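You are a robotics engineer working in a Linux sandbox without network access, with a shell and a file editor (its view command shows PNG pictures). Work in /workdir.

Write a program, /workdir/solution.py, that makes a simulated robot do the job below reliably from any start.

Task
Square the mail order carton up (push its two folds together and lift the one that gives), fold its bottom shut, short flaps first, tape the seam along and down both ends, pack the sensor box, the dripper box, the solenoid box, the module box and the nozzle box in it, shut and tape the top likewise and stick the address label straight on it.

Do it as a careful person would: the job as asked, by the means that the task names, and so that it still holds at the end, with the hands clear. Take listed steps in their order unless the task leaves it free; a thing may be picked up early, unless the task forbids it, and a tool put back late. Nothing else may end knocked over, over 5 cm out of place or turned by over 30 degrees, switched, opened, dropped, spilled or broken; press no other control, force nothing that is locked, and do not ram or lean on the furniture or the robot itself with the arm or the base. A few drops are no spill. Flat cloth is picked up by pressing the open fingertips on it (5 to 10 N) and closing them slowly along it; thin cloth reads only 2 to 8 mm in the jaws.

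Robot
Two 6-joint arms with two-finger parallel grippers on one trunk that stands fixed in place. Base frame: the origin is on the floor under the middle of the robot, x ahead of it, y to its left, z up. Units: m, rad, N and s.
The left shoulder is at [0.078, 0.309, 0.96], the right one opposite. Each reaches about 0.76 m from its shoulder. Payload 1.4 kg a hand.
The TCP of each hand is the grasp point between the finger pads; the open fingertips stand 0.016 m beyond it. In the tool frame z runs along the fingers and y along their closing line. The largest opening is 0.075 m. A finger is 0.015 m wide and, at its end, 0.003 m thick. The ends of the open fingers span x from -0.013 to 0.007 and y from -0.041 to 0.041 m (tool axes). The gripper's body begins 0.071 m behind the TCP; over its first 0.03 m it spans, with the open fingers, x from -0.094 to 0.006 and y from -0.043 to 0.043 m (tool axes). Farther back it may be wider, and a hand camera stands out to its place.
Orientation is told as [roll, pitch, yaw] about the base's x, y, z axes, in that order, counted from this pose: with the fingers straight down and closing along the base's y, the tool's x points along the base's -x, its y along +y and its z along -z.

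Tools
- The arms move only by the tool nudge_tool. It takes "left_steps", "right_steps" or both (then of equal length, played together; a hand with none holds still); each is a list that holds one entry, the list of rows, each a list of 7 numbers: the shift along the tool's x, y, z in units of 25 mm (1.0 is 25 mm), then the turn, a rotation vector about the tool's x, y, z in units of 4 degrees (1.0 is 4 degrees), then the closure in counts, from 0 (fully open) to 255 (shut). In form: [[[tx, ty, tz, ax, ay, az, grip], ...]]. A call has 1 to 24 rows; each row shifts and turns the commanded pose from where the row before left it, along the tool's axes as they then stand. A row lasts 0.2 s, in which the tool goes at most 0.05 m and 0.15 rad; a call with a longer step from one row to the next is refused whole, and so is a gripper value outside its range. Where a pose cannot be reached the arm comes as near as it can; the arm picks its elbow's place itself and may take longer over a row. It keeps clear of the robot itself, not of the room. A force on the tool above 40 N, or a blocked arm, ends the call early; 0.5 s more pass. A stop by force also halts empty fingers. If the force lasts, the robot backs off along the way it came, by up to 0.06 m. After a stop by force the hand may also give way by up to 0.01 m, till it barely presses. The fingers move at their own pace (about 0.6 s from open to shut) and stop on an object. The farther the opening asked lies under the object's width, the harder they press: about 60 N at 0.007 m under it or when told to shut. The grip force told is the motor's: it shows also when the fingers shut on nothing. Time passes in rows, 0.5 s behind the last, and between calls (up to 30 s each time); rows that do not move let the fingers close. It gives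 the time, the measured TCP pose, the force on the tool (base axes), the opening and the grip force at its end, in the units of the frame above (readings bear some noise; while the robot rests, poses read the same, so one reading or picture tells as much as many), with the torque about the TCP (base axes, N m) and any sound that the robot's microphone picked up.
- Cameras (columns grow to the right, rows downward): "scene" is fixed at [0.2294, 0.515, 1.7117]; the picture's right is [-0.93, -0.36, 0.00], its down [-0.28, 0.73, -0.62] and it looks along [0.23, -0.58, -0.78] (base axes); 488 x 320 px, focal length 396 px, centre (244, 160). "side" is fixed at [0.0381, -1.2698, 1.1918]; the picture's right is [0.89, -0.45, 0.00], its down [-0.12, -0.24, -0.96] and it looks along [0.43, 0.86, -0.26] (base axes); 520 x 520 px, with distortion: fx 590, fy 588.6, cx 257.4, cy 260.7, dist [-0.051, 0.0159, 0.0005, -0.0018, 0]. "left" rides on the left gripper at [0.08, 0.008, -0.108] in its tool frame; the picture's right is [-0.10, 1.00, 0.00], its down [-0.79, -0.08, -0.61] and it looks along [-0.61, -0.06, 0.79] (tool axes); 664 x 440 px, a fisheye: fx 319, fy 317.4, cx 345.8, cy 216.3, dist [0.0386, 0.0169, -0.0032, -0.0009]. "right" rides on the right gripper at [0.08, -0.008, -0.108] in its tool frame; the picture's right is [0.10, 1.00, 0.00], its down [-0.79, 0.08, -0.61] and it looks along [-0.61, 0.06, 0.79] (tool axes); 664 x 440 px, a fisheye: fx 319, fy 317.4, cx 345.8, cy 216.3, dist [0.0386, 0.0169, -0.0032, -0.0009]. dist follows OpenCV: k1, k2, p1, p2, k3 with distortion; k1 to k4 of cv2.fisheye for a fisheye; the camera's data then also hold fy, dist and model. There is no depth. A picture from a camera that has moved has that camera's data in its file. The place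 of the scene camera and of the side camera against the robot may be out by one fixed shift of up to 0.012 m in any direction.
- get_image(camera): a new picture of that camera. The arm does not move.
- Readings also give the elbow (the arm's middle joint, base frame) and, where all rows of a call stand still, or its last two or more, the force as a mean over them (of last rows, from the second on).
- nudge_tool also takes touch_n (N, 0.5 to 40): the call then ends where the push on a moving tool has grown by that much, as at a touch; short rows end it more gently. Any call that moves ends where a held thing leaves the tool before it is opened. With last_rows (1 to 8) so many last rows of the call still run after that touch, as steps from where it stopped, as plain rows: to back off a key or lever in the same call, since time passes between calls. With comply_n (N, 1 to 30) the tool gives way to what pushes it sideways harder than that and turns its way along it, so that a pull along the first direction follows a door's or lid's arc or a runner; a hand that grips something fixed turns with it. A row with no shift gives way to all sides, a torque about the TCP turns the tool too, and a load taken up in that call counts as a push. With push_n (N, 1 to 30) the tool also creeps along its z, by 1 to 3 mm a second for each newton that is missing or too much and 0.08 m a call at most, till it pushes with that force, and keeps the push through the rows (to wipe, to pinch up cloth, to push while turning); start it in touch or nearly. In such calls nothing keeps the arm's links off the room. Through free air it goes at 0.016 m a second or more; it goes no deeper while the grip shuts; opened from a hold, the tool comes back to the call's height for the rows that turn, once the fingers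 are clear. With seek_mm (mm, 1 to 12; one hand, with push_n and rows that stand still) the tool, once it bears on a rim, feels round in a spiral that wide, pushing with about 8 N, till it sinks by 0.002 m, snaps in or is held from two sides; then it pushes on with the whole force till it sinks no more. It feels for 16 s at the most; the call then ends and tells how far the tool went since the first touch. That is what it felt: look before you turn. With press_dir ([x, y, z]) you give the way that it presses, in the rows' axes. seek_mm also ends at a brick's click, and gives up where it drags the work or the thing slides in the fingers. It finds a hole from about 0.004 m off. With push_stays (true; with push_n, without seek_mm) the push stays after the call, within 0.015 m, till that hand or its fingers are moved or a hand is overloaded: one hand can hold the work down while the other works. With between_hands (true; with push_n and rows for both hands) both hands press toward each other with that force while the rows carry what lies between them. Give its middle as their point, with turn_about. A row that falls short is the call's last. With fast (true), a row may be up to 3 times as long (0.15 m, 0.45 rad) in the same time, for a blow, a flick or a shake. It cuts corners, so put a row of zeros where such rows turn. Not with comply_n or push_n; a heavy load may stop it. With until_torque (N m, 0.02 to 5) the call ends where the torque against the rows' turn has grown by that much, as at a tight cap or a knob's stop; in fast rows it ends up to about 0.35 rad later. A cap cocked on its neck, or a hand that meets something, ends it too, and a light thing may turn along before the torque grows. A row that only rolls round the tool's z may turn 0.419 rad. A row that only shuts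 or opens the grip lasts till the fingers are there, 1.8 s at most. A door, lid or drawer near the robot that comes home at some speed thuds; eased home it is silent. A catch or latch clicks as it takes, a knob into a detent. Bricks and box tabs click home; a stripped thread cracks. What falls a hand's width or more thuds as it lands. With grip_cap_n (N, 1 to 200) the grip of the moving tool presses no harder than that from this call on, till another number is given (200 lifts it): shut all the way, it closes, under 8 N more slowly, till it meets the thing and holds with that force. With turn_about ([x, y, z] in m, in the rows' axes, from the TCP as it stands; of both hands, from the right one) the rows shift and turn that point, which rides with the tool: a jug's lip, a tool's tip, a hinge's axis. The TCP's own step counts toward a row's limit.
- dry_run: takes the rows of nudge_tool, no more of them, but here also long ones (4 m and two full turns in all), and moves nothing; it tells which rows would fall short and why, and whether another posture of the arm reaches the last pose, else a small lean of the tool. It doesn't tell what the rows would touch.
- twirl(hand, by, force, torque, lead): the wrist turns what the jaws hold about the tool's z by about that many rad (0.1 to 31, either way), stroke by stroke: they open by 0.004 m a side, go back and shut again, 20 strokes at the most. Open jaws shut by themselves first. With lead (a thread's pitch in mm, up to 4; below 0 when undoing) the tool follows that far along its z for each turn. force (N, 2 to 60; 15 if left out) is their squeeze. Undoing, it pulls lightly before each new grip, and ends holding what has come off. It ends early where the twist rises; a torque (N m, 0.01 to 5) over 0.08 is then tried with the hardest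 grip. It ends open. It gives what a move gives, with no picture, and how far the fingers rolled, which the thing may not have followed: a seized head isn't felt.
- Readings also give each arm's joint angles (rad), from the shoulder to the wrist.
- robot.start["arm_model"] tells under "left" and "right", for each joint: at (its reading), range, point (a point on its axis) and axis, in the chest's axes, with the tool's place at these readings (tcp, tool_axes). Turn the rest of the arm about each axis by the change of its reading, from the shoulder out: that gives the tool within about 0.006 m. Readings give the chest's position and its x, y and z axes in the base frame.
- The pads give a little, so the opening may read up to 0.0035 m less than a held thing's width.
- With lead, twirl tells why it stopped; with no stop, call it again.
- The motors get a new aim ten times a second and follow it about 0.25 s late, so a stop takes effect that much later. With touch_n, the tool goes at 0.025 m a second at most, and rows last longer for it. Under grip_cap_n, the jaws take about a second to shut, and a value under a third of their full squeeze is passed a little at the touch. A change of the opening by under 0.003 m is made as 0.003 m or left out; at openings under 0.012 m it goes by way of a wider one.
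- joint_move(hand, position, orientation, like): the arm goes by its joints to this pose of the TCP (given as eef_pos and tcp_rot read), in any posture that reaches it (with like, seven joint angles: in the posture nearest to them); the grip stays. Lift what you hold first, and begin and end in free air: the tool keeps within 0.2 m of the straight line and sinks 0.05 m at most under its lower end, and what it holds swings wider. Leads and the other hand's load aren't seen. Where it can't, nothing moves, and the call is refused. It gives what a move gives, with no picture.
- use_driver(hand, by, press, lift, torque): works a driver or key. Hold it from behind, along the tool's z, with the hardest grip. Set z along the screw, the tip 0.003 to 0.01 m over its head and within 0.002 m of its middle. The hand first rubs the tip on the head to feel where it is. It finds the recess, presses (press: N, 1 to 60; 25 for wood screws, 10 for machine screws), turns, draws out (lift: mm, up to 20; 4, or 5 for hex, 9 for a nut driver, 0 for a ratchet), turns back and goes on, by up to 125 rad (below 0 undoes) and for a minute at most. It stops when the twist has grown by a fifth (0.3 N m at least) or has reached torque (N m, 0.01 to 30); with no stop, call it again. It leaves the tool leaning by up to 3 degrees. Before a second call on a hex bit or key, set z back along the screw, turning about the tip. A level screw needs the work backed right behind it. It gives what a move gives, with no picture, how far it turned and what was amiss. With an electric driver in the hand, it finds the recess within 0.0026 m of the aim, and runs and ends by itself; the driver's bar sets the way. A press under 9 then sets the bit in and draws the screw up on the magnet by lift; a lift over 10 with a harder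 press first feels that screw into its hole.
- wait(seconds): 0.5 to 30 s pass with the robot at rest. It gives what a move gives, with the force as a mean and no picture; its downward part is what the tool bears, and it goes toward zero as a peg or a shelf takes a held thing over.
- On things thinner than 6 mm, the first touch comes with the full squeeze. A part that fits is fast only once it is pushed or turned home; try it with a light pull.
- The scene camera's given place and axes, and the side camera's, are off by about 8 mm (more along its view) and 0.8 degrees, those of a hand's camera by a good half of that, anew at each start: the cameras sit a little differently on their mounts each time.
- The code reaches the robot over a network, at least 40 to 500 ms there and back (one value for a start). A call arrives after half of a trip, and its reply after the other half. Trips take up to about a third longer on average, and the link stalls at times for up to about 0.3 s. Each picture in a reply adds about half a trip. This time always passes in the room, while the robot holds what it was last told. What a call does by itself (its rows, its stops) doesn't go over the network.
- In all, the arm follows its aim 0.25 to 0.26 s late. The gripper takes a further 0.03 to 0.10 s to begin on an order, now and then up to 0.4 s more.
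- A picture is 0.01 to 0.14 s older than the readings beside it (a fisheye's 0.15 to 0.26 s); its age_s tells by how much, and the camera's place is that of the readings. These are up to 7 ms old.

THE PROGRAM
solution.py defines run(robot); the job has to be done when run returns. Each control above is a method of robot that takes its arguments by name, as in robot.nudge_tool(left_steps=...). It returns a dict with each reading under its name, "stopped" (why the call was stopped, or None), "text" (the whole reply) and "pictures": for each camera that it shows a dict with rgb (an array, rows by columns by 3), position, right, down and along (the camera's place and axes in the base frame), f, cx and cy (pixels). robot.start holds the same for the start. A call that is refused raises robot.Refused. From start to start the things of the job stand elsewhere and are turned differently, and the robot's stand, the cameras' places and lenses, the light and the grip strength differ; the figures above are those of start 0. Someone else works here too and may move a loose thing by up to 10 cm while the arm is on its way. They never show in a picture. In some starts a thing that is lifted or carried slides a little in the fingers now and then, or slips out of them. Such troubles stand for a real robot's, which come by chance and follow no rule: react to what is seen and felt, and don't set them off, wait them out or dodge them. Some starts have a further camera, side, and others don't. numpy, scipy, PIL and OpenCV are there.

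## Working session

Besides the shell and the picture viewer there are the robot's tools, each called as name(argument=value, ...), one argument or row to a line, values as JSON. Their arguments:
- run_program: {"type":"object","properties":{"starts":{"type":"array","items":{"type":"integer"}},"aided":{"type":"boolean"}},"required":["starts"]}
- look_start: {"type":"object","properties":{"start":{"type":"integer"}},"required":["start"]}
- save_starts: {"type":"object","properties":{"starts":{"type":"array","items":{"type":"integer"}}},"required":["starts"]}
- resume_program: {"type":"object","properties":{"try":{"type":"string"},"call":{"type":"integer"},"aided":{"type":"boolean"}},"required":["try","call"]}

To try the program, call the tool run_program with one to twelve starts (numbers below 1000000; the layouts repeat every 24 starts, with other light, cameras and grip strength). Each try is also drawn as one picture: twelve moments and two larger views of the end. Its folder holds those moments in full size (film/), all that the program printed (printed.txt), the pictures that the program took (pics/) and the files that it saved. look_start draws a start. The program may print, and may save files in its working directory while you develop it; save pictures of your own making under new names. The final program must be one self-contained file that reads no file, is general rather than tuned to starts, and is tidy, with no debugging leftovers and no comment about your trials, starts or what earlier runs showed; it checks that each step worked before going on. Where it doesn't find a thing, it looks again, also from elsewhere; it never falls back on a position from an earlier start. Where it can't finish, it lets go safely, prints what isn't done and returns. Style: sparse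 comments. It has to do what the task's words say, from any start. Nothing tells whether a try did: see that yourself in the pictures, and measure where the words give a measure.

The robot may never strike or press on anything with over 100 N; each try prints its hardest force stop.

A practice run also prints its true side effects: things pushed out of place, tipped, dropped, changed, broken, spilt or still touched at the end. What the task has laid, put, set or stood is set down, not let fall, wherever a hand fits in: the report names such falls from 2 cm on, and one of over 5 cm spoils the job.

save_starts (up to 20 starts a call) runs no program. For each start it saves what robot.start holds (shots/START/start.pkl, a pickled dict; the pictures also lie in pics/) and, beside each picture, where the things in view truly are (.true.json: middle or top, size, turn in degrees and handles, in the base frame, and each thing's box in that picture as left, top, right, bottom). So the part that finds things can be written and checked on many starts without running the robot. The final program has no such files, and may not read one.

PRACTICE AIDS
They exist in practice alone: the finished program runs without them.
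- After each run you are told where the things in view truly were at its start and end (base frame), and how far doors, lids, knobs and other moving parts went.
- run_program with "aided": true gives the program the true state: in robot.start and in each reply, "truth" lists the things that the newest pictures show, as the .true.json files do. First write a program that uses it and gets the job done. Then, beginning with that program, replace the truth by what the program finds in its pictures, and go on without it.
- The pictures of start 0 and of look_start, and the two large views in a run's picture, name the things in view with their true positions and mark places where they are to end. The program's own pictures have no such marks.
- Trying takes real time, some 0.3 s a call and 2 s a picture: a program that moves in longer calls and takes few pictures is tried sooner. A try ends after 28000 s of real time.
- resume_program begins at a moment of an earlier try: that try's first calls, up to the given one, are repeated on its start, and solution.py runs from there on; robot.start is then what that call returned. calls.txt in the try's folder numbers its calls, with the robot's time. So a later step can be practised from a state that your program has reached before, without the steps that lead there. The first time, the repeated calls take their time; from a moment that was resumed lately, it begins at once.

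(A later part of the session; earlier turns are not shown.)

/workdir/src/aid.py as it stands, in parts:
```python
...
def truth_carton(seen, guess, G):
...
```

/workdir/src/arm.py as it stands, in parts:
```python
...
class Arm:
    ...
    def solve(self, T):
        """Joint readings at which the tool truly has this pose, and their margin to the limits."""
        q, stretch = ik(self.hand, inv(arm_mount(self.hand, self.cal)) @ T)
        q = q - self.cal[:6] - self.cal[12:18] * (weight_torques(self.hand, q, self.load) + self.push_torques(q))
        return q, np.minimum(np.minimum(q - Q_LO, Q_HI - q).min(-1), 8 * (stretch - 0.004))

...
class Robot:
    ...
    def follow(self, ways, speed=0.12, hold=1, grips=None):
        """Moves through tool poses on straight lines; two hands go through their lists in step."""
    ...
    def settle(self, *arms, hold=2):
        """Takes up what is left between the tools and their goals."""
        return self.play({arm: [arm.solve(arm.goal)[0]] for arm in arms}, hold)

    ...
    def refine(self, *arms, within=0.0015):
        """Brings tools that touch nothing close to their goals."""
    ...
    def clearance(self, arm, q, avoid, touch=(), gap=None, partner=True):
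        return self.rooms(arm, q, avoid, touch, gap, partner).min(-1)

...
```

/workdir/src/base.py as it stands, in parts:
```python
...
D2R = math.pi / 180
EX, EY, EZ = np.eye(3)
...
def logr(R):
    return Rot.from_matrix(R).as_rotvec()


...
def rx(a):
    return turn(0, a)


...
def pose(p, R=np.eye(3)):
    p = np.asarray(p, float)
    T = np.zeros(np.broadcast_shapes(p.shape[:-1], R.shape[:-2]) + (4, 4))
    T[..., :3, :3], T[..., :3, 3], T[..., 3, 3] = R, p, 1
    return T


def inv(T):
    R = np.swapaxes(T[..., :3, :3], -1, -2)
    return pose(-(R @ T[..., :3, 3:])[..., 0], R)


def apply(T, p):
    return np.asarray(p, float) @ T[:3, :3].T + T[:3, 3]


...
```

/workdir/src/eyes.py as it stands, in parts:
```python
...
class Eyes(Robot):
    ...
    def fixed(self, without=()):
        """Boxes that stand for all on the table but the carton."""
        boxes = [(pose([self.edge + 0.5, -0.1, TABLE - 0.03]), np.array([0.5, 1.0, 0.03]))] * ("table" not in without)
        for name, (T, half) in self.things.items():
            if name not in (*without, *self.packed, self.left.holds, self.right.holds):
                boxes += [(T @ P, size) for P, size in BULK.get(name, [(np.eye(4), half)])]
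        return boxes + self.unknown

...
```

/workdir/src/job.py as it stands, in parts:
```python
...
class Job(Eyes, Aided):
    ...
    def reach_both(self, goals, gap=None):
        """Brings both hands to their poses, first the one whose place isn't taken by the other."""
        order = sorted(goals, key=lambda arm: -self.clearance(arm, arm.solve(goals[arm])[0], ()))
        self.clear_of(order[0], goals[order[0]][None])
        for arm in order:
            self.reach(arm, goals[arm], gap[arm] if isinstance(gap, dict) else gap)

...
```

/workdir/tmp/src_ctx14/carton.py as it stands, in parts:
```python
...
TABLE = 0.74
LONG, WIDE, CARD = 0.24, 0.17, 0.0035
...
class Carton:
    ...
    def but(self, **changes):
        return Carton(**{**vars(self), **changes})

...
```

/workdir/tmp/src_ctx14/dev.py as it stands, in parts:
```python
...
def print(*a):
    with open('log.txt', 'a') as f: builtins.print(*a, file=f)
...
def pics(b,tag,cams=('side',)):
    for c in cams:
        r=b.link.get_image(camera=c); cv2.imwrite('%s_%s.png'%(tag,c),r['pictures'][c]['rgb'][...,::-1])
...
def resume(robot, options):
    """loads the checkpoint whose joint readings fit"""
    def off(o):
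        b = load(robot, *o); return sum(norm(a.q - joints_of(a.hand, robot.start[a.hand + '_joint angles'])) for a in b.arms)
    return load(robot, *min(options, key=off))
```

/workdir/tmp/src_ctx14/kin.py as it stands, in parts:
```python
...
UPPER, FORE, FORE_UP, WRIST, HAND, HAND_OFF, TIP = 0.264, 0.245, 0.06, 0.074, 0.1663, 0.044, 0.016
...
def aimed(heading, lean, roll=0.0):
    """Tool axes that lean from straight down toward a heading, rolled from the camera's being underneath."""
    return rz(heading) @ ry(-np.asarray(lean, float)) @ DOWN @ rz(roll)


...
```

View /workdir/start0/pics/000_scene.png

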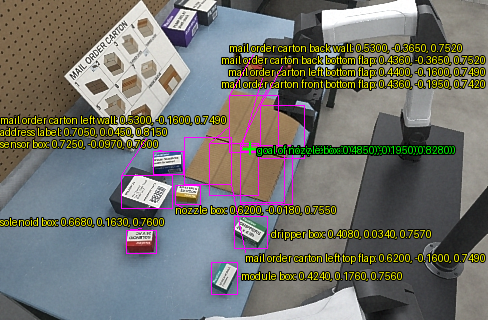

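View /workdir/start0/pics/000_side.png

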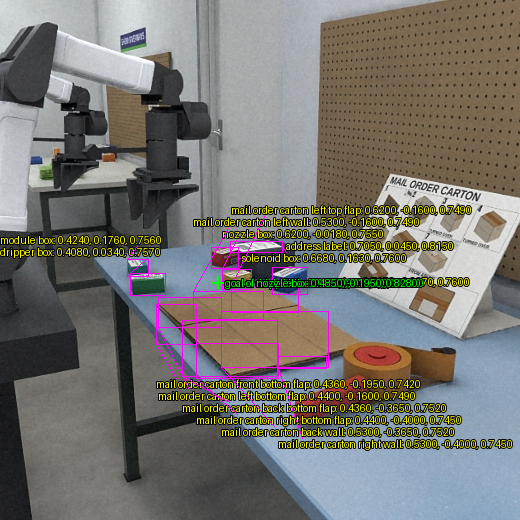

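```bash
cd /workdir && cat src/base.py | sed -n 1,93p && cat exp29.py && cat mk.sh && for s in 0 1 2 3 4 5 6 7 8 9 10 11; do echo $s $(grep -m3 -E "== (push the flat|square)" runs/076_start$s/log.txt | cut -c1-28 | tr '\n' ' ') $(grep -m1 -E "confirm lies|see lies" runs/076_start$s/log.txt | cut -c1-50); done
```

```text
import collections
import itertools
import math
import re

import cv2
import numpy as np
from scipy.optimize import least_squares
from scipy.spatial.transform import Rotation as Rot

D2R = math.pi / 180
EX, EY, EZ = np.eye(3)
DOWN = np.diag([-1.0, 1.0, -1.0])


class Failed(Exception):
    pass


def norm(v):
    return np.linalg.norm(v, axis=-1)


def unit(v):
    v = np.asarray(v, float)
    return v / norm(v)[..., None]


def rotv(v):
    return cv2.Rodrigues(np.asarray(v, float))[0]


def logr(R):
    return Rot.from_matrix(R).as_rotvec()


def turn(axis, angle):
    angle = np.asarray(angle, float)
    R = np.zeros(angle.shape + (3, 3))
    i, j = (axis + 1) % 3, (axis + 2) % 3
    R[..., axis, axis] = 1
    R[..., i, i] = R[..., j, j] = np.cos(angle)
    R[..., j, i] = np.sin(angle)
    R[..., i, j] = -R[..., j, i]
    return R


def rx(a):
    return turn(0, a)


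def ry(a):
    return turn(1, a)


def rz(a):
    return turn(2, a)


def pose(p, R=np.eye(3)):
    p = np.asarray(p, float)
    T = np.zeros(np.broadcast_shapes(p.shape[:-1], R.shape[:-2]) + (4, 4))
    T[..., :3, :3], T[..., :3, 3], T[..., 3, 3] = R, p, 1
    return T


def inv(T):
    R = np.swapaxes(T[..., :3, :3], -1, -2)
    return pose(-(R @ T[..., :3, 3:])[..., 0], R)


def apply(T, p):
    return np.asarray(p, float) @ T[:3, :3].T + T[:3, 3]


def small(x):
    return pose(x[:3], rotv(x[3:6]))


def between(A, B, t):
    return pose(A[:3, 3] + (B[:3, 3] - A[:3, 3]) * t, A[:3, :3] @ rotv(logr(A[:3, :3].T @ B[:3, :3]) * t))


def apart(A, B):
    return norm(A[:3, 3] - B[:3, 3]), norm(logr(A[:3, :3].T @ B[:3, :3]))


def wrap(a, period=2 * math.pi):
    return (a + period / 2) % period - period / 2


def grid(*axes):
    return np.array(list(itertools.product(*axes)), float).T

def run(robot):
    b = resume(robot, [(66, 21, '406'), (66, 16, '426')])
    b.attempt("tape the bottom", b.tape)
    if b.unsure:
        for k in range(4):
            step = b.next_step(); b.attempt(*step)
            if b.taped: break
#!/bin/bash
cd /workdir; cat src/base.py src/kin.py src/cam.py src/carton.py src/see.py src/arm.py src/eyes.py src/aid.py src/job.py src/dev.py $1 > solution.py; python3 -c "import solution"
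0 [231 346s] == push the flat [248 371s] == square the car [283 426s] == square the car [102] see lies 0.522 -0.280 yaw 0 sh 2 fl [0 0 0
1 [159 249s] == push the flat [175 272s] == push the flat [187 286s] == push the flat [163] confirm lies 0.483 -0.288 yaw 5 sh 2 fl [0
2 [123 205s] == push the flat [141 239s] == square the car [171 288s] == square the car [129] confirm lies 0.513 -0.254 yaw 8 sh 2 fl [0
3 [171 270s] == push the flat [188 300s] == push the flat [203 317s] == square the car [176] confirm lies 0.531 -0.338 yaw -0 sh 2 fl [
4 [211 353s] == push the flat [228 382s] == square the car [261 433s] == square the car [102] see lies 0.492 -0.320 yaw 18 sh 2 fl [0 0
5 [158 238s] == push the flat [172 258s] == push the flat [189 284s] == push the flat [161] confirm lies 0.507 -0.288 yaw -11 sh 2 fl
6 [122 210s] == push the flat [137 234s] == push the flat [151 252s] == push the flat [125] confirm lies 0.511 -0.202 yaw 30 sh 2 fl [
7 [125 239s] == push the flat [140 264s] == push the flat [156 292s] == push the flat [128] confirm lies 0.425 -0.195 yaw 16 sh 2 fl [
8 [186 321s] == push the flat [200 344s] == push the flat [218 376s] == square the car [189] confirm lies 0.374 -0.217 yaw 10 sh 2 fl [
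9 [176 282s] == push the flat [194 316s] == square the car [218 355s] == push the flat [91] see lies 0.467 -0.244 yaw -26 sh 2 fl [0 0
10 [142 237s] == push the flat [159 265s] == square the car [147] confirm lies 0.536 -0.303 yaw 8 sh 2 fl [0
11 [128 241s] == push the flat [143 268s] == push the flat [162 309s] == square the car [131] confirm lies 0.448 -0.182 yaw -2 sh 2 fl [
```

```bash
cd /workdir && sed -n 1,307p src/eyes.py
```

```text
# ---------------------------------------------------------------- looking
FINGERTIPS = np.array([[0.0055, -0.0398, TIP], [0.0055, 0.0398, TIP]])
ABOVE_FINGERS = rx(-0.27)
CALIBRATION_VIEWS = 13
# the parts of the table that are searched first, as middle and reach
AREAS = {"board": ((0.85, -0.2), (0.2, 0.3)), "feeder": ((0.66, 0.08), (0.2, 0.3)), "gun": ((0.52, -0.6), (0.22, 0.25)),
         **dict.fromkeys(BOXES, ((0.56, 0.05), (0.3, 0.45)))}
# the room that things take up which aren't plain boxes
BULK = {"gun": [(pose([0.04, 0.007, 0]), np.array([0.052, 0.052, 0.029])), (pose([-0.09, -0.017, 0]), np.array([0.064, 0.012, 0.017])),
                (pose([0.125, -0.038, 0]), np.array([0.03, 0.025, 0.027]))],
        "feeder": [(pose([0.015, 0, -0.0375]), np.array([0.072, 0.06, 0.0375]))],
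        "board": [(BOARD[0] @ pose([0, 0, -0.025]), BOARD[1] + [0.005, 0.005, 0.028]), (pose([0.17, -0.5, 0]), np.array([0.15, 0.3, 0.11]))]}


def unsmall(T):
    return np.concatenate([T[..., :3, 3], logr(T[..., :3, :3])], -1)


def find_flat(shots):
    """The flat carton, as cameras show it that may be off by centimetres, and the share of its outline found."""
    carton = Carton(pose((TABLE + CARD / 2) * EZ))
    poses, halves = carton.plates()
    axes = [*area((0.47, -0.15), (0.21, 0.3), 0.03), around(0, 0.8, 0.13)]
    T = planar(scan(shots, face_points(poses, halves, 200), ON_CARD, planar, axes)[0][0])
    x, _, share = fit(shots, lambda x: T @ planar(x) @ pose(x[3] * EZ) @ poses, halves, (0.03, 0.03, 0.1, 0.02), CARD_COLOURS, (0.03, 0.015, 0.008))
    return carton.but(T=T @ planar(x) @ carton.T), share


def camera_error(shot, carton, sigma, search=0.0):
    """The shift and turn of a camera with which it sees the carton as given, their information, and the share of the outline found."""
    poses, halves = carton.plates()
    x, T = np.zeros(6), shot.T
    if search:
        points = face_points(poses, halves, 200)
        x[3:] = scan([shot], points, ON_CARD, lambda X: T @ pose(np.zeros(3), Rot.from_rotvec(-X).as_matrix()) @ inv(T),
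                     [around(0, search, 0.05)] * 3)[0][0]
    return fit([shot], lambda x: T @ inv(T @ small(x)) @ poses, halves, sigma, CARD_COLOURS, (0.025, 0.012, 0.006, 0.003), x)


def find_fingertips(shots, view):
    """The pixels of the open fingertips, which stay dark in all of a hand's pictures."""
    light = np.percentile([shot.tone[..., 2] for shot in shots], 75, axis=0)
    tips = []
    for column, row in view.astype(int):
        window = light[row - 35:row + 35, column - 30:column + 30]
        dark = window < (np.percentile(window, 5) + np.median(window[:10])) / 2
        parts = cv2.connectedComponents(dark.astype(np.uint8))[1]
        rows, columns = np.nonzero(parts == 1 + np.argmax(np.bincount(parts.ravel(), minlength=2)[1:]))
        if not len(rows):
            raise Failed("a hand's camera doesn't show its fingers")
        tips.append([column - 30 + columns[rows <= rows.min() + 2].mean(), row - 35 + rows.min()])
    return np.array(tips)


class Eyes(Robot):
    """Keeps track of what is where on the table."""

    def __init__(self, link):
        super().__init__(link)
        self.tints, self.scene_error = {}, np.eye(4)
        self.scene = View(link.start["pictures"]["scene"]).T[:3, 3]
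        self.carton, self.calibrated, self.things, self.packed, self.doubtful = None, False, {}, set(), set()
        self.last_seen, self.edge, self.rims = None, 0.25, (-1.0, 0.6)
        self.unknown = [(pose([0.7, -0.1, TABLE]), np.array([0.45, 0.9, 0.11])), (pose([0.9, -0.1, TABLE]), np.array([0.21, 0.9, 0.36]))]

    def fixed(self, without=()):
        """Boxes that stand for all on the table but the carton."""
        boxes = [(pose([self.edge + 0.5, -0.1, TABLE - 0.03]), np.array([0.5, 1.0, 0.03]))] * ("table" not in without)
        for name, (T, half) in self.things.items():
            if name not in (*without, *self.packed, self.left.holds, self.right.holds):
                boxes += [(T @ P, size) for P, size in BULK.get(name, [(np.eye(4), half)])]
        return boxes + self.unknown

    def everything(self, without=()):
        return self.fixed(without) + (self.carton.boxes() if self.carton else [])

    def reach(self, arm, T, gap=None, hold=1):
        self.go(arm, T, self.everything(), gap, hold)

    def hides(self, arm, q, target, size):
        """How far the arm reaches into the scene camera's view of a thing of this size."""
        centres, radii = arm.body(q)
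        far = norm(target - self.scene)
        beside = (norm(np.cross(centres - target, (self.scene - target) / far)) - radii) * far / norm(centres - self.scene)
        return np.maximum(size - beside.min(-1), 0)

    def park(self, arm):
        headings = arm.side * np.arange(35, 96, 10) * D2R
        options = tip_pose(arm.base + 0.27 * rz(headings)[..., 0], aimed(headings, 0.15))
        hidden = self.hides(arm, arm.solve(options)[0], np.array([0.46, -0.14, TABLE]), 0.28)
        T = options[np.argmin(hidden + 0.03 * np.abs(headings))]
        if apart(T, arm.goal)[0] > 0.01:
            self.reach(arm, T)

    def shoot(self, *cameras):
        spheres = [np.concatenate(column) for column in zip(*(arm.body(arm.q) for arm in self.arms))]
        shots = []
        for camera in cameras:
            reply = self.link.get_image(camera=getattr(camera, "hand", camera))
            (name, pic), = reply["pictures"].items()
            T = camera.T @ camera.mount if name in SIDE else View(pic).T @ self.scene_error
            shots.append(Shot(pic, T, spheres, self.tints.get(name)))
            self.tints.setdefault(name, shots[-1].tint)
            shots[-1].name = name; record(self, shots[-1], pic, spheres, reply)  #dev
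        return shots

    def viewpoints(self, arm, target, distances, heights, rolls):
        """Tool poses at which the hand's camera has the target in the clear part of its picture."""
        heading, height, far, roll = grid(np.arange(-120, 121, 15) * D2R, np.array(heights) * D2R, distances, np.array(rolls) * D2R)
        A = aimed(arm.heading(target) + heading, math.pi / 2 - height, roll) @ rz(math.pi / 2)
        return pose(target - far[:, None] * A[..., 2], A @ ABOVE_FINGERS) @ inv(arm.mount), np.abs(roll)

    def view_from(self, arm, target, distance, other_view=False, steep=False):
        """Takes a hand to where its camera sees the target well and the arm doesn't hide it from the scene camera."""
        options, rolled = self.viewpoints(arm, target, distance * np.array([0.85, 1, 1.2, 1.45]), (35, 45, 55, 65, 75), (-40, -20, 0, 20, 40))
        q, margin = arm.solve(options)
        options, q, rolled = (part[margin > 0.08] for part in (options, q, rolled))
        if not len(options):
            return False
        eye = (options @ arm.mount)[:, :3, 3] - target
        cost = (0.25 * np.abs(q - arm.q).max(-1) + 0.4 * rolled + 2 * np.abs(np.log(norm(eye) / distance)) + (2 + 18 * steep) * np.abs(unit(eye)[:, 2] - 0.8 - 0.2 * steep)
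                + 6 * self.hides(arm, q, target, 0.45 * distance) - 0.8 * arm.side * unit(eye)[:, 1])
        if other_view:
            cost += 1.2 * unit(eye) @ self.rng.normal(size=3)
        some = np.argsort(cost)[:250]
        room = self.clearance(arm, q[some], self.everything())
        if room.max() < 0.02:
            return False
        self.reach(arm, options[some[np.argmin(cost[some] + 100 * np.maximum(0.04 - room, 0))]], hold=2)
        return True

    def view_along(self, arm, target, direction, distances, heights, what):
        """Takes a hand to where its camera looks at the target as nearly in this direction as it can."""
        options = self.viewpoints(arm, target, distances, heights, range(-90, 91, 30))[0]
        cost = 2 * unit((options @ arm.mount)[:, :3, 3] - target) @ direction
        self.reach(arm, options[self.choose(arm, options[:, None], self.everything(), cost=cost, what=what)], hold=2)

    def look(self, target, distance, arms=None, other_view=False, steep=False):
        """Pictures of a place from the free hands and from the scene camera."""
        target = np.array(target, float)
        arms = sorted((arm for arm in arms or self.arms if not arm.holds), key=lambda arm: norm(arm.tip - target))
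        return self.shoot(*[arm for arm in arms if self.view_from(arm, target, distance, other_view, steep)], "scene")

    def calibration_poses(self, arm):
        """Postures, as unlike as can be, from which a hand sees the flat carton."""
        options = self.viewpoints(arm, self.carton.middle[:3, 3], (0.3, 0.36, 0.43, 0.52), (40, 50, 60, 70, 82), range(-120, 121, 30))[0]
        q, margin = arm.solve(options)
        options, q = options[margin > 0.12], q[margin > 0.12]
        free = self.clearance(arm, q, self.everything()) > 0.035
        options, q = options[free], q[free]
        chosen = [norm(q - arm.q).argmin()]
        while len(chosen) < CALIBRATION_VIEWS:
            chosen.append(norm((q[:, None] - q[chosen]) * [2, 1, 1, 1, 1, 0.7]).min(1).argmax())
        for k in range(1, len(chosen)):
            chosen[k:] = sorted(chosen[k:], key=lambda i: np.abs(q[i] - q[chosen[k - 1]]).max())
        return options[chosen]

    def watch_flat(self, arm):
        """What a hand's camera sees of the flat carton and of its own fingers, from many postures."""
        self.park(self.other(arm))
        shots, views = [], []
        for T in self.calibration_poses(arm):
            self.reach(arm, T, 0.075, hold=2)
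            shots += self.shoot(arm)
            x, info, share = camera_error(shots[-1], self.carton, [0.03] * 3 + [0.08] * 3, 0.15)
            if share > 0.5:
                noise = np.linalg.inv(info) + np.diag([0.0004] * 3 + [0.0015] * 3) ** 2
                views.append((*arm.state(), shots[-1].T, x, np.linalg.cholesky(np.linalg.inv(noise)).T))
        if len(views) < 8:
            raise Failed("the %s hand's camera doesn't see the flat carton" % arm.hand)
        tips = find_fingertips(shots, shots[0].project(FINGERTIPS, arm.mount))
        return [np.array(column) for column in zip(*views)], shots[0], tips

    def adjust(self, watched):
        """Fits both arms' errors and the carton's place to what the hands saw."""
        M = self.carton.middle

        def misfits(x):
            back = M @ inv(planar(x[60:])) @ inv(M)
            parts = [x[60:] / [0.03, 0.03, 0.05]]
            for arm, z, ((q, tau, play, T, error, root), shot, tips) in zip(self.arms, x[:60].reshape(2, 30), watched):
                cal = CAL_MEAN + z * CAL_SIGMA
                mount = camera_mount(arm.hand) @ small(cal[6:12])
                off = (root @ (unsmall(inv(T) @ back @ true_pose(arm.hand, cal, q, tau, play) @ mount) - error)[..., None])[..., 0]
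                parts += [z, (off / (1 + (off ** 2).mean(1, keepdims=True) / 4) ** 0.25).ravel(), (shot.project(FINGERTIPS, mount) - tips).ravel()]
            return np.concatenate(parts)

        result = least_squares(misfits, np.zeros(63), max_nfev=25)
        self.last_fit = result  #dev
        for arm, z in zip(self.arms, result.x[:60].reshape(2, 30)):
            arm.cal = CAL_MEAN + z * CAL_SIGMA
            arm.goal = arm.T
        self.carton.moved(M @ planar(result.x[60:]) @ inv(M))
        return np.sqrt(np.mean(result.fun ** 2))

    def calibrate(self):
        """Learns how the arms and the cameras truly stand, with the flat carton as the mark."""
        self.carton, self.tints = None, {}
        for arm in self.arms:
            arm.cal = CAL_MEAN.copy()
            self.sync(arm)
            self.park(arm)
        first, share = find_flat(self.shoot("scene"))
        if share < 0.7:
            first, share = surest([find_flat(self.look((0.48, -0.25, TABLE), 0.45, other_view=True)), (first, share)])
        if share < 0.3:
            raise Failed("the flat carton isn't found")
        self.carton = first.but()
        watched = [self.watch_flat(arm) for arm in self.arms]
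        self.park(self.right)
        shot, = self.shoot("scene")
        if apart(find_flat([shot])[0].middle, first.middle)[0] > 0.02 or self.adjust(watched) > 2.5:
            raise Failed("the pictures of the flat carton don't agree")
        self.scene_error = small(camera_error(shot, self.carton, [0.012] * 6, 0.04)[0])
        self.calibrated = True
        self.aid_frame()  #dev

    def survey(self):
        """Finds the table's edges and all that is on it."""
        shots = []
        for spots in (((0.55, 0.1), (0.5, -0.62)), ((0.45, 0.3), (0.68, -0.22))):
            arms = [arm for arm, spot in zip(self.arms, spots) if self.view_from(arm, np.r_[spot, TABLE], 0.4)]
            shots += self.shoot(*arms, "scene")
        self.edge = find_edge(shots, grid((0,), np.linspace(-0.75, 0.3, 40), (TABLE,)).T, EX, np.arange(0.15, 0.5, 0.01))
        line = grid(np.linspace(0.4, 0.75, 20), (0,), (TABLE,)).T
        self.rims = find_edge(shots, line, EY, np.arange(-1.3, -0.8, 0.01)), -find_edge(shots, line, -EY, np.arange(-0.8, -0.25, 0.01))
        for name in AREAS:
            self.seek(name, shots)
        self.unknown = []

    def seek(self, name, shots=()):
        """Finds a thing; while the find is doubtful, looks again from elsewhere and farther afield."""
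        guess = self.things[name][0] if name in self.things else None
        centre, reach = AREAS[name] if guess is None else (guess[:2, 3], 0.13)
        spot = centre
        self.doubtful.add(name)
        for attempt in range(7):
            if attempt or not shots:
                near = [arm for arm in self.arms if norm(arm.base[:2] - spot) < 0.72]
                shots = self.look([*spot, TABLE + 0.03], 0.3, near, attempt > 1)
            T, half, share = find_thing(shots, name, centre, reach, guess)
            self.aid_thing(name, T, half, share)  #dev
            if share > 0.58 - 0.025 * attempt:
                self.things[name] = T, half
                return self.doubtful.remove(name)
            if attempt:
                centre, reach = AREAS[name]
            spot = T[:2, 3] if share > 0.25 and attempt % 3 < 2 else centre + self.rng.uniform(-0.7, 0.7, 2) * reach
        raise Failed("the %s isn't found" % name)

    def is_gone(self, shots, name):
        """Whether bare table shows where a thing should be."""
        T, half = self.things[name]
        points = np.vstack([apply(T @ P, 0.55 * size * grid(*[(-1, 0, 1)] * 3).T) for P, size in BULK.get(name, [(np.eye(4), half)])[:2]])
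        return any(np.mean(shot.kinds(shot.project(points)) == KINDS.index("table")) > 0.2 for shot in shots)

    def glance(self, arm, name):
        """Checks from close by that a thing is still where it was; gives the small move that it is off by."""
        (old, size), shots = self.things[name], self.shoot(arm, "scene")
        T, half, share = find_thing(shots, name, old[:2, 3], 0.12, old)
        if name in BOXES and T[:3, 0] @ old[:3, 0] < 0:
            T = T @ pose(np.zeros(3), rz(math.pi))
        T, half, share = self.aid_thing(name, T, half, share, old)  #dev
        moved = np.any(np.array(apart(T, old)) > [0.014, 0.2]) or np.any(half != size)
        if share > 0.4 and not moved:
            self.things[name] = T, half
            return T @ inv(old)
        if share > 0.55 or self.is_gone(shots, name):
            self.doubtful.add(name)
            raise Failed("the %s isn't where it was" % name)
        return np.eye(4)

    def shows_inside(self, name):
        """Whether a box's colour shows through the mouth of the open carton."""
        M = self.carton.middle
        mouth = apply(M, grid((HIGH_LONG,), np.linspace(-0.46, 0.46, 40) * LONG, np.linspace(-0.44, 0.44, 30) * WIDE).T)
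        shots = self.look(M[:3, 3], 0.36, [self.left], steep=True)
        share = max(np.mean(shot.kinds(shot.project(mouth)) == KINDS.index(BOXES[name][0])) for shot in shots)
        print('   inside', name, share)  #dev
        return share > 0.008

    def see_carton(self, *arms):
        """Finds the carton where it is expected; failing that, looks from elsewhere and for it in other states."""
        guess, spot = self.carton, self.carton.middle[:3, 3]
        for attempt in range(4):
            shots = self.look(spot + 0.04 * EZ * guess.stands, 0.38, arms, attempt > 0)
            carton, share = find_carton(shots, guess, 0.05, 0.28)
            if share < 0.65:
                others = [self.last_seen or guess, *guess.toppled()] if attempt and guess.shear > FLAT else []
                finds = [find_carton(shots, state, 0.1 if k else 0.18, 1.2) for k, state in enumerate([guess, *others])]
                carton, share = surest([(carton, share), finds[0], *((found, sure - 0.05) for found, sure in finds[1:])])
            carton, share = self.aid_carton(carton, share, 'see')  #dev
            if share > 0.65 - 0.05 * attempt:
                self.carton, self.last_seen = carton, carton.but()
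                return
            spot = (spot + carton.middle[:3, 3]) / 2
        raise Failed("the carton isn't found")

    def confirm(self, *arms):
        """Makes sure that the carton hasn't been moved while the hands were on their way."""
        seen, share = find_carton(self.shoot(*arms, "scene"), self.carton, 0.12, 0.42, bent=False)
        seen, share = self.aid_carton(seen, share, 'confirm')  #dev
        if share > 0.5 and np.any(np.array(apart(seen.middle, self.carton.middle)) > [0.012, 0.08]):
            self.carton = seen
            raise Failed("the carton isn't where it was")
```

```bash
cd /workdir && cat src/kin.py | sed -n 1,68p && python3 - <<'E'
import cv2, numpy as np
a=cv2.imread('start0/pics/000_side.png')[130:240,30:210]; a=cv2.resize(a,None,fx=4,fy=4,interpolation=cv2.INTER_CUBIC); a=np.clip(255*(a/255.)**0.5,0,255).astype(np.uint8)
b=cv2.imread('start0/pics/000_right.png'); b=np.clip(255*(b/255.)**0.6,0,255).astype(np.uint8)
cv2.imwrite('tmp/o.png',np.hstack([a,b]))
E
```

```text
# ---------------------------------------------------------------- kinematics
SIDE = {"left": 1.0, "right": -1.0}
UPPER, FORE, FORE_UP, WRIST, HAND, HAND_OFF, TIP = 0.264, 0.245, 0.06, 0.074, 0.1663, 0.044, 0.016
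Q_LO = np.array([-2.5, -1.536, -1.30, -3.107, -1.536, -2.059])
Q_HI = np.array([2.5, 2.059, 1.484, -0.035, 1.536, 2.059])


def joints_of(hand, angles):
    a, s = angles, -SIDE[hand]
    return np.array([s * a[0], a[1], a[3] - math.pi / 2, a[4] - math.pi / 2, s * (a[5] - math.pi / 2), s * a[6]])


def chain(hand, q):
    """Points on the six joint axes, the axes, and the tool pose."""
    R0 = rz(q[..., 0])
    R1 = R0 @ ry(q[..., 1])
    R2 = R1 @ ry(q[..., 2])
    R3 = R2 @ ry(q[..., 3])
    R = R3 @ rx(-q[..., 4]) @ rz(-q[..., 5]) @ DOWN
    p0 = np.array([0.06, 0.3 * SIDE[hand], 0.96]) + 0 * R0[..., 0]
    p1 = p0 + 0.02 * R0[..., 0]
    p2 = p1 + UPPER * R1[..., 2]
    p3 = p2 + FORE * R2[..., 0] + FORE_UP * R2[..., 2]
    p4 = p3 - WRIST * R3[..., 2]
    n = R0[..., 1]
    return (np.stack([p0, p1, p2, p3, p4, p4], -2), np.stack([R0[..., 2], n, n, n, -R3[..., 0], R[..., 2]], -2),
            pose(p4 + HAND * R[..., 2] + HAND_OFF * R[..., 0], R))


def fk(hand, q):
    return chain(hand, q)[2]


def ik(hand, T):
    """Joint angles for a tool pose, and how much farther the arm could stretch."""
    R = T[..., :3, :3]
    w = T[..., :3, 3] - HAND * R[..., 2] - HAND_OFF * R[..., 0] - [0.06, 0.3 * SIDE[hand], 0.96]
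    q0 = np.arctan2(w[..., 1], w[..., 0])
    M = rz(-q0) @ R @ DOWN
    tilt = wrap(np.arctan2(M[..., 0, 2], M[..., 2, 2]) + 1) - 1
    q4 = np.arcsin(np.clip(M[..., 1, 2], -1, 1))
    q5 = -np.arctan2(M[..., 1, 0], M[..., 1, 1])
    r = np.hypot(w[..., 0], w[..., 1]) - 0.02 + WRIST * np.sin(tilt)
    z = w[..., 2] + WRIST * np.cos(tilt)
    fore, d = math.hypot(FORE, FORE_UP), np.hypot(r, z)
    bend = np.arccos(np.clip((d * d - UPPER ** 2 - fore ** 2) / (2 * UPPER * fore), -1, 1))
    q1 = np.arctan2(r, z) - np.arctan2(fore * np.sin(bend), UPPER + fore * np.cos(bend))
    q2 = bend - math.atan2(FORE, FORE_UP)
    return np.stack([q0, q1, q2, tilt - q1 - q2, q4, q5], -1), UPPER + fore - d


def frame(z, x=None, y=None):
    """Tool axes with the fingers along z and the x (or y) axis as near as can be to the given one."""
    z = unit(z)
    y = unit(np.cross(z, x if y is None else np.cross(y, z)))
    z = z + 0 * y
    return np.stack([np.cross(y, z), y, z], -1)


def aimed(heading, lean, roll=0.0):
    """Tool axes that lean from straight down toward a heading, rolled from the camera's being underneath."""
    return rz(heading) @ ry(-np.asarray(lean, float)) @ DOWN @ rz(roll)


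def tip_pose(tip, R):
    return pose(np.asarray(tip, float) - TIP * R[..., 2], R)
```

View /workdir/tmp/o.png

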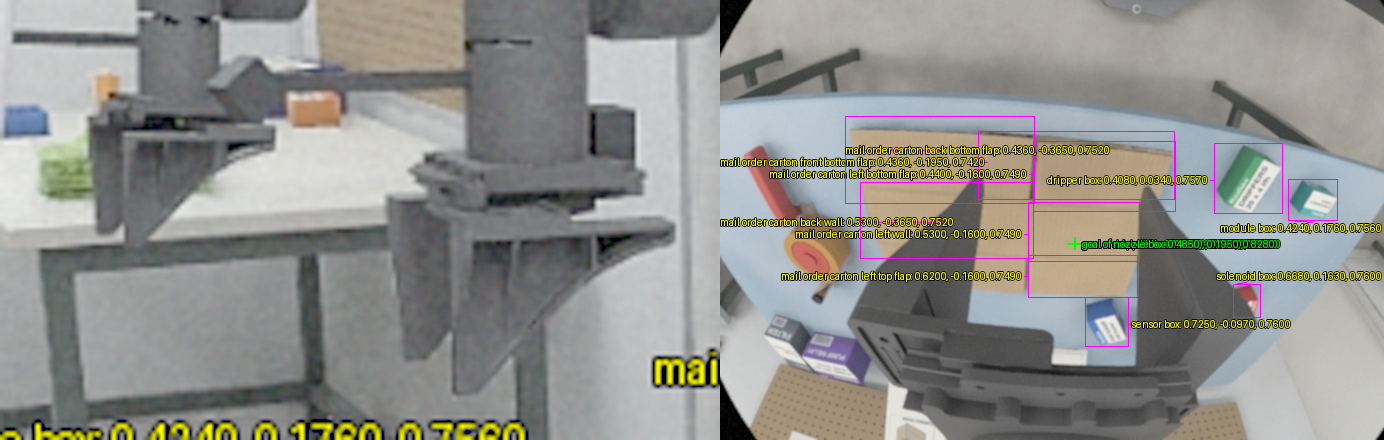

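```bash
cd /workdir && cat > exp30.py <<'E'

def truth(b, tag):
    b.link.get_image(camera='scene')
    t = truth_carton(b.link.fresh, b.carton, b.G)
    c0 = b.c0
    loc = lambda a: (apply(inv(c0.T), a.tip) * 1e3).round()
    e = lambda a: ((a.T - a.goal)[:3, 3] @ c0.T[:3, :3] * 1e3).round()
    if t is None: print(tag, 'no truth'); return 0
    D = inv(c0.T) @ t.T
    print('%-8s sh %.1f' % (tag, t.shear / D2R), 'at', (D[:3, 3] * 1e3).round(), 'rot', (logr(D[:3, :3]) / D2R).round(), 'eL', e(b.left), 'eR', e(b.right), 'F', (b.left.force @ c0.T[:3, :3]).round(), (b.right.force @ c0.T[:3, :3]).round())
    return t.shear

def fold_pose(c, arm, theta, phi, lean, out=0.0, up=0.0, x=-0.02, s=0.014):
    side = arm.side
    fold = np.array([x, LONG / 2 + CARD / 2 + out, CARD / 2]) if side > 0 else np.array([x, -LONG / 2 - (WIDE + CARD / 2) * math.cos(theta) - out, CARD / 2 + WIDE * math.sin(theta)])
    A = rx(side * phi) @ aimed(0, lean)
    T = c.T @ pose(fold, A) @ pose(-np.array([0.005, -side * 0.006, TIP - s]))
    low = apply(T, [0.007, 0, TIP])[2]
    return pose((max(TABLE + 0.001 - low, 0) + up) * EZ) @ T

def run(robot):
    b = resume(robot, [(76, 10, '142'), (76, 2, '123'), (76, 8, '186')])
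    L, R, c = b.left, b.right, b.carton
    b.c0 = c.but()
    lp = lambda phi=-18, **k: fold_pose(c, L, 0, phi * D2R, 45 * D2R, s=0.008, **k)
    rp = lambda th, phi, **k: fold_pose(c, R, th * D2R, phi * D2R, 40 * D2R, **k)
    for a, T in ((L, lp()), (R, rp(2, -28)), (R, rp(60, 0)), (R, rp(135, 27))): print(a.hand, a.solve(T), b.clearance(a, a.solve(T)[0], b.fixed(('table',)), gap=0, partner=False))
    if not b.link.aided: return
    b.reach_both({L: lp(out=0.02, up=0.04), R: rp(2, -28, out=0.02, up=0.04)}, 0)
    b.follow({L: lp(out=0.015, up=0.004), R: rp(2, -28, out=0.015, up=0.004)}, 0.06)
    b.refine(L, R)
    truth(b, 'near')
    Y = c.T[:3, 1]
    try:
        def squeeze(f, th, down=0):
            slope = math.atan2(WIDE * math.sin(th * D2R), LONG + WIDE * math.cos(th * D2R))
            d = Y * math.cos(slope) - EZ * math.sin(slope)
            R.push, L.push = f * d - down * EZ, -f * math.cos(slope) * Y - 4 * EZ
            return slope / D2R
        squeeze(0, 2, 2); b.follow({L: lp(), R: rp(2, -28)}, 0.03); truth(b, 'touch')
        for f in (3, 6, 9):
            squeeze(f, 2, 1); b.settle(L, R, hold=1); truth(b, 'f%d' % f)
        for th in (8, 15):
            sl = squeeze(9, th); b.follow({L: L.goal, R: rp(th, sl - 28)}, 0.03); sh = truth(b, 'th%d' % th)
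        pics(b, 'a', ('side', 'right') if 'side' in robot.start['pictures'] else ('scene', 'right'))
        for f in (11, 13, 15, 17, 19):
            if sh > 12 * D2R: break
            squeeze(f, 15); b.settle(L, R, hold=2); sh = truth(b, 'f%d' % f)
        for th in (25, 35, 45, 55, 65):
            if sh < 10 * D2R: break
            sl = squeeze(7, th); b.follow({L: lp(-18 - max(th - 35, 0)), R: rp(th, sl - 24)}, 0.05); sh = truth(b, 'th%d' % th)
        pics(b, 'b', ('scene', 'right'))
    except Failed as e: print(e); truth(b, 'stop')
E
./mk.sh exp30.py && grep -n "def reach_both" -A14 src/job.py && cat tmp/replay.py | head -40
```

```text
358:    def reach_both(self, goals, gap=None):
359-        """Brings both hands to their poses, first the one whose place isn't taken by the other."""
360-        order = sorted(goals, key=lambda arm: -self.clearance(arm, arm.solve(goals[arm])[0], ()))
361-        self.clear_of(order[0], goals[order[0]][None])
362-        for arm in order:
363-            self.reach(arm, goals[arm], gap[arm] if isinstance(gap, dict) else gap)
364-
365-    def foot_frame(self):
366-        """Frame on the table under the standing carton's middle, x along the seam and away from the robot."""
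367-        S = self.seam_frame()
368-        return pose([*S[:2, 3], TABLE], S[:3, :3] @ rz(math.pi))
369-
370-    def carton_place(self):
371-        F = self.foot_frame()
372-        return np.r_[F[:2, 3], math.atan2(F[1, 0], F[0, 0])]
# re-plans a step offline from a checkpoint and prints the room along each played path
import sys; sys.path.insert(0,'/workdir/tmp')
from fake import *
from builtins import print as P
NM=['tip']*4+['fing']*12+['palm']*6+['body']*3+['cam']*3
def revive(run,s,name,cls=None):
    b=ck(run,s,name); b.__class__=cls or Replay; f=Fake(0); b.link=Link(f,int(name))
    for a in b.arms: f.q[a.hand]=a.q.copy(); f.gap[a.hand]=a.gap; a.q_cmd=a.q.copy(); a.leads=0*a.leads
    return b
class Replay(Ideal):
    def play(b,paths,hold=1,grips=None):
        for arm,qs in paths.items():
            qs=np.vstack([arm.q,qs]); c,r=arm.body(qs); d=box_distance(c,b.carton.boxes())-r
            k=d.argmin(1); names=NM+['held']*(len(r)-39)+['link']*11
            P(' ',b.link.n,arm.hand,'gap %.3f'%arm.gap,'room',' '.join('%d%s'%(d[i,j]*1e3,names[j][0]) for i,j in enumerate(k)))
        return super().play(paths,hold,grips)
    def confirm(b,*a): raise Failed('confirm')
if __name__=='__main__':
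    os.makedirs('/workdir/tmp/rp',exist_ok=True)
    for spec in sys.argv[1:]:
        os.chdir('/workdir'); b=revive(*[int(x) for x in spec.split(':')[:2]],spec.split(':')[2]); os.chdir('/workdir/tmp/rp'); open('log.txt','w')
        w,m,*a=b.next_step(); P(spec,w)
        try: m(*a)
        except Failed as e: P('  ',e)
```

resume_program(
  try="076_start2",
  call=123,
  aided=true,
)

```text
start 2: the program ran to its end; ended at 240 s after 34 calls; force stops 0; side effects: order carton is still touched; order carton right is still touched; order carton left is still touched; picture: runs/077_start2/film.png
truly, at the start (base frame, m): mail order carton middle [0.502, -0.171, 0.742], turned -82.0 degrees; sensor box middle [0.518, 0.106, 0.76], turned -34.0 degrees; mail order carton inside top [0.458, -0.177, 0.828], turned -82.0 degrees; dripper box middle [0.407, 0.024, 0.757], turned 102.0 degrees; solenoid box middle [0.608, 0.254, 0.76], turned -133.0 degrees; module box middle [0.487, 0.246, 0.756], turned -49.0 degrees; nozzle box middle [0.711, -0.067, 0.755], turned 90.0 degrees; address label middle [0.7, 0.104, 0.815], turned -76.0 degrees; mail order carton left bottom flap middle [0.408, -0.148, 0.749], turned to 0.0 degrees (shut 90.0, open 0.0); mail order carton front bottom flap middle [0.409, -0.183, 0.742], turned to 0.0 degrees (shut 90.0, open 0.0); mail order carton left wall middle [0.497, -0.136, 0.749], turned to 2.0 degrees (shut 90.0, open 0.0); mail order carton back bottom flap middle [0.431, -0.352, 0.752], turned to 0.0 degrees (shut 90.0, open 0.0); mail order carton right bottom flap middle [0.44, -0.386, 0.745], turned to -0.0 degrees (shut 90.0, open 0.0); mail order carton back wall middle [0.524, -0.339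, 0.752], turned to 178.0 degrees (shut 90.0, open 0.0); mail order carton left top flap middle [0.586, -0.124, 0.749], turned to 0.0 degrees (shut 90.0, open 0.0); mail order carton right wall middle [0.529, -0.374, 0.745], turned to 2.0 degrees (shut 90.0, open 0.0)
truly, at the end (base frame, m): mail order carton middle [0.499, -0.161, 0.751], turned -83.0 degrees; sensor box middle [0.573, 0.068, 0.76], turned -36.0 degrees; mail order carton inside top [0.454, -0.16, 0.838], turned -83.0 degrees; dripper box middle [0.451, 0.394, 0.757], turned 166.0 degrees; solenoid box middle [0.608, 0.254, 0.76], turned -133.0 degrees; module box middle [0.487, 0.246, 0.756], turned -49.0 degrees; nozzle box middle [0.348, 0.277, 0.755], turned 135.0 degrees; address label middle [0.7, 0.104, 0.815], turned -76.0 degrees; mail order carton left wall middle [0.495, -0.125, 0.755], turned to 2.0 degrees (shut 90.0, open 0.0); mail order carton right wall middle [0.525, -0.363, 0.77], turned to 2.0 degrees (shut 90.0, open 0.0); mail order carton left bottom flap middle [0.406, -0.137, 0.755], turned to 0.0 degrees (shut 90.0, open 0.0); mail order carton right bottom flap middle [0.436, -0.375, 0.77], turned to -0.0 degrees (shut 90.0, open 0.0); mail order carton back wall middle [0.521, -0.328, 0.774], turned to 178.0 degrees (shut 90.0, open 0.0); mail order carton right top flap middle [0.614, -0.352, 0.77], turned to -0.0 degrees (shut 90.0, open 0.0); mail order carton front bottom flap middle [0.406, -0.173, 0.751], turned to 0.0 degrees (shut 90.0, open 0.0); mail order carton left top flap middle [0.584, -0.114, 0.755], turned to 0.0 degrees (shut 90.0, open 0.0)
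truly, parts that move: mail order carton left bottom flap turns from 90 (shut) to 0 (open) degrees: 0 at the start, 0 to 0 on the way, 0 at the end; mail order carton front bottom flap turns from 90 (shut) to 0 (open) degrees: 0 at the start, 0 to 0 on the way, 0 at the end; mail order carton left wall turns from 90 (shut) to 0 (open) degrees: 2 at the start, 2 to 2 on the way, 2 at the end; mail order carton back bottom flap turns from 90 (shut) to 0 (open) degrees: 0 at the start, 0 to 0 on the way, 0 at the end; mail order carton right bottom flap turns from 90 (shut) to 0 (open) degrees: -0 at the start, -0 to -0 on the way, -0 at the end; mail order carton back wall turns from 90 (shut) to 0 (open) degrees: 178 at the start, 178 to 178 on the way, 178 at the end; mail order carton left top flap turns from 90 (shut) to 0 (open) degrees: 0 at the start, 0 to 0 on the way, 0 at the end; mail order carton right wall turns from 90 (shut) to 0 (open) degrees: 2 at the start, 2 to 2 on the way, 2 at the end
```

```bash
cd /workdir && cat runs/077_start2/log.txt | cut -c1-220 && ls runs/077_start2
```

```text
left (array([-0.78 ,  0.838,  0.205, -1.782, -0.422, -0.899]), np.float64(1.1139215440923165)) 0.09747691589550045
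right (array([-0.561,  0.971, -0.121, -1.23 , -0.745, -0.385]), np.float64(0.6990782530007777)) 0.025076337795844717
right (array([-0.234,  0.355,  0.281, -1.31 , -0.225, -0.306]), np.float64(1.203112451445734)) 0.17442985750669554
right (array([ 0.5  ,  0.433,  0.341, -1.388,  0.585, -0.003]), np.float64(0.9513536526254384)) 0.14280902190024322
      [124] TEXT right joints allow a turn about the tool's z of: [2.618, -1.571]
      [126] TEXT left joints allow a turn about the tool's z of: [2.967, -1.047]
near     sh 2.0 at [-0.  0.  1.] rot [ 0. -0.  0.] eL [ 0. -0.  0.] eR [-1. -1.  0.] F [-4.  4.  3.] [-3.  3.  2.]
touch    sh 2.0 at [-0.  0.  1.] rot [0. 0. 0.] eL [-3. 14. -1.] eR [ -2. -11.   0.] F [-8.  9. 11.] [ 3. -7. -0.]
f3       sh 2.0 at [ 1. 12.  1.] rot [ 0. -0.  1.] eL [-4.  9. -1.] eR [ 3. 11.  1.] F [-7. 12. 11.] [ 4. -4. -3.]
f6       sh 2.0 at [-0. 12.  1.] rot [ 0. -0.  0.] eL [-3.  9. -1.] eR [ 1. 11. -1.] F [-5. 11.  9.] [-3.  1.  4.]
f9       sh 2.0 at [-0. 10.  1.] rot [ 0. -0.  0.] eL [-3.  8. -2.] eR [ 1. 11. -2.] F [-4. 13.  9.] [-2. -2.  4.]
th8      sh 2.0 at [-1. 10.  4.] rot [-2. -0. -0.] eL [-3.  8. -2.] eR [-0.  9. -2.] F [-6. 14. 10.] [  4. -12.  -3.]
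th15     sh 2.0 at [-1. 10.  9.] rot [-4. -0. -0.] eL [-3.  8. -2.] eR [-2.  7. -2.] F [-4. 16. 11.] [  3. -12.  -2.]
f11      sh 2.0 at [-1. 11.  9.] rot [-4. -0. -0.] eL [-3.  8. -1.] eR [-3.  7. -3.] F [-5. 17. 10.] [  4. -14.  -2.]
f13      sh 2.0 at [-1. 11.  9.] rot [-4. -0. -0.] eL [-3.  8. -1.] eR [-3.  7. -4.] F [-6. 18. 10.] [  1. -12.  -2.]
f15      sh 2.0 at [-1. 11.  9.] rot [-4. -0. -0.] eL [-3.  8. -1.] eR [-3.  7. -3.] F [-5. 20. 11.] [  2. -14.  -2.]
f17      sh 2.0 at [-1. 11.  9.] rot [-4. -0. -0.] eL [-4.  7. -1.] eR [-2.  6. -3.] F [-4. 20.  9.] [  1. -15.  -1.]
f19      sh 2.0 at [-1. 10.  9.] rot [-4. -0. -0.] eL [-4.  8. -1.] eR [-2.  6. -3.] F [-4. 23.  8.] [  4. -18.  -1.]
a_right.png
a_scene.png
b_right.png
b_scene.png
calls.txt
film
film.png
log.txt
pics
printed.txt
solution.py
```

```bash
cd /workdir && python3 - <<'E'
import cv2, numpy as np
a=cv2.imread('runs/077_start2/a_scene.png'); b=cv2.imread('runs/077_start2/a_right.png')
a=cv2.resize(a,None,fx=440/a.shape[0],fy=440/a.shape[0])
cv2.imwrite('tmp/o.png',np.hstack([a,b]))
E
grep -n "lift\|ramp" runs/076_start8/log.txt | head -16 | cut -c1-170; grep -n "lift\|ramp" runs/076_start11/log.txt | head -14 | cut -c1-170
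```

```text
64:ramp [32. 70. 60. 75.]
74:      lift 2 [ 1. -0.  1.] [ 0. -0.  1.] [ 5.6 -6.7  0.5] [ 4.2 -5.6 10.5]
75:      lift 2 [-2. -7.  1.] [-1. -0.  1.] [ 1.  -9.9  2.8] [ 4.  -6.3 10.2]
76:      lift 2 [-7. -5.  1.] [-1. -1.  1.] [  0.1 -12.2   1.7] [ 1.8 -2.2 11.6]
77:      lift 12 [ -6.   0. -12.] [-1. -0.  2.] [ 1.8 -8.5 -4.6] [ 1.7 -2.5 11.6]
78:      lift 25 [ -6.   2. -11.] [-1.  0.  0.] [ 0.5 -7.4 -2.9] [-1.8  2.4 18. ]
79:      lift 40 [-4.  1. -9.] [ 1. -1.  2.] [ 2.6 -8.9 -1.9] [-5.5  4.7 19.7]
80:      lift 55 [-3. -2. -7.] [-3.  2.  1.] [ 4.1 -8.5 -2. ] [ 0.9 -1.2 12.3]
81:      lift 75 [ 2. -9. -9.] [ 0.  0. -1.] [ 3.8 -6.7  0. ] [-1.3  1.2 18.7]
82:      lift 95 [ 1. -6. -7.] [0. 2. 2.] [ 4.4 -5.  -0.6] [ 1.8 -2.6 11.9]
83:      lift 115 [ 3. -3. -0.] [ 1.  2. -0.] [-0.3 -1.3  2.8] [-1.9  0.7 19.4]
84:      lift 127 [ 5. -4.  2.] [-1.  3. -0.] [-0.3 -2.2  3.6] [ 1.  -0.8 12.2]
85:      lift 138 [ 5. -3.  4.] [2. 1. 1.] [ 0.  -1.7  3.1] [-3.9  4.4 20.1]
174:ramp [38.353 41.206 38.353 40.073 47.905 50.642]
46:ramp [35. 80. 55. 75.]
56:      lift 2 [ 2. -2.  0.] [-1.  1. -1.] [ 2.9 -6.8  1.6] [ 2.5 -6.1 10.4]
57:      lift 2 [-3. -5.  0.] [-1.  2. -1.] [ 3.6 -9.7  1.9] [ 2.3 -6.2 10.1]
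58:      lift 2 [ -1. -11.  -1.] [-2.  3. -1.] [  2.8 -13.4   0.1] [ 1.2 -1.1 11.3]
59:      lift 12 [ -2.  -2. -10.] [-3.  2. -2.] [  3.5 -10.7  -3.4] [-2.2  2.8 20.6]
60:      lift 25 [-3.  1. -8.] [-1.  1.  1.] [ 1.7 -8.5 -3.3] [-0.2  0.1 10.8]
61:      lift 40 [-3.  2. -5.] [-3.  2. -2.] [ 5.8 -8.6 -1.7] [-3.   2.3 20. ]
62:      lift 55 [-1. -4. -6.] [-1.  1.  1.] [ 4.6 -8.5 -0.7] [-0.5 -1.3 10.7]
63:      lift 75 [ 1. -7. -5.] [-3.  2. -2.] [ 5.3 -7.4 -1. ] [-1.7  0.2 19.7]
64:      lift 95 [ 3. -6. -7.] [-0.  0.  0.] [ 5.5 -5.8  0.3] [-8.2  7.  22.9]
65:      lift 115 [ 0. -4. -7.] [-1.  0.  0.] [ 2.1 -3.4  2.6] [-9.3  6.8 21.2]
66:      lift 127 [ 0. -6. -3.] [-1.  1. -0.] [-0.2 -1.9  2.2] [-8.1  6.2 22.8]
67:      lift 138 [ 1. -4. -1.] [-0.  0.  1.] [-1.2 -1.7  3.2] [-7.7  7.1 21.8]
```

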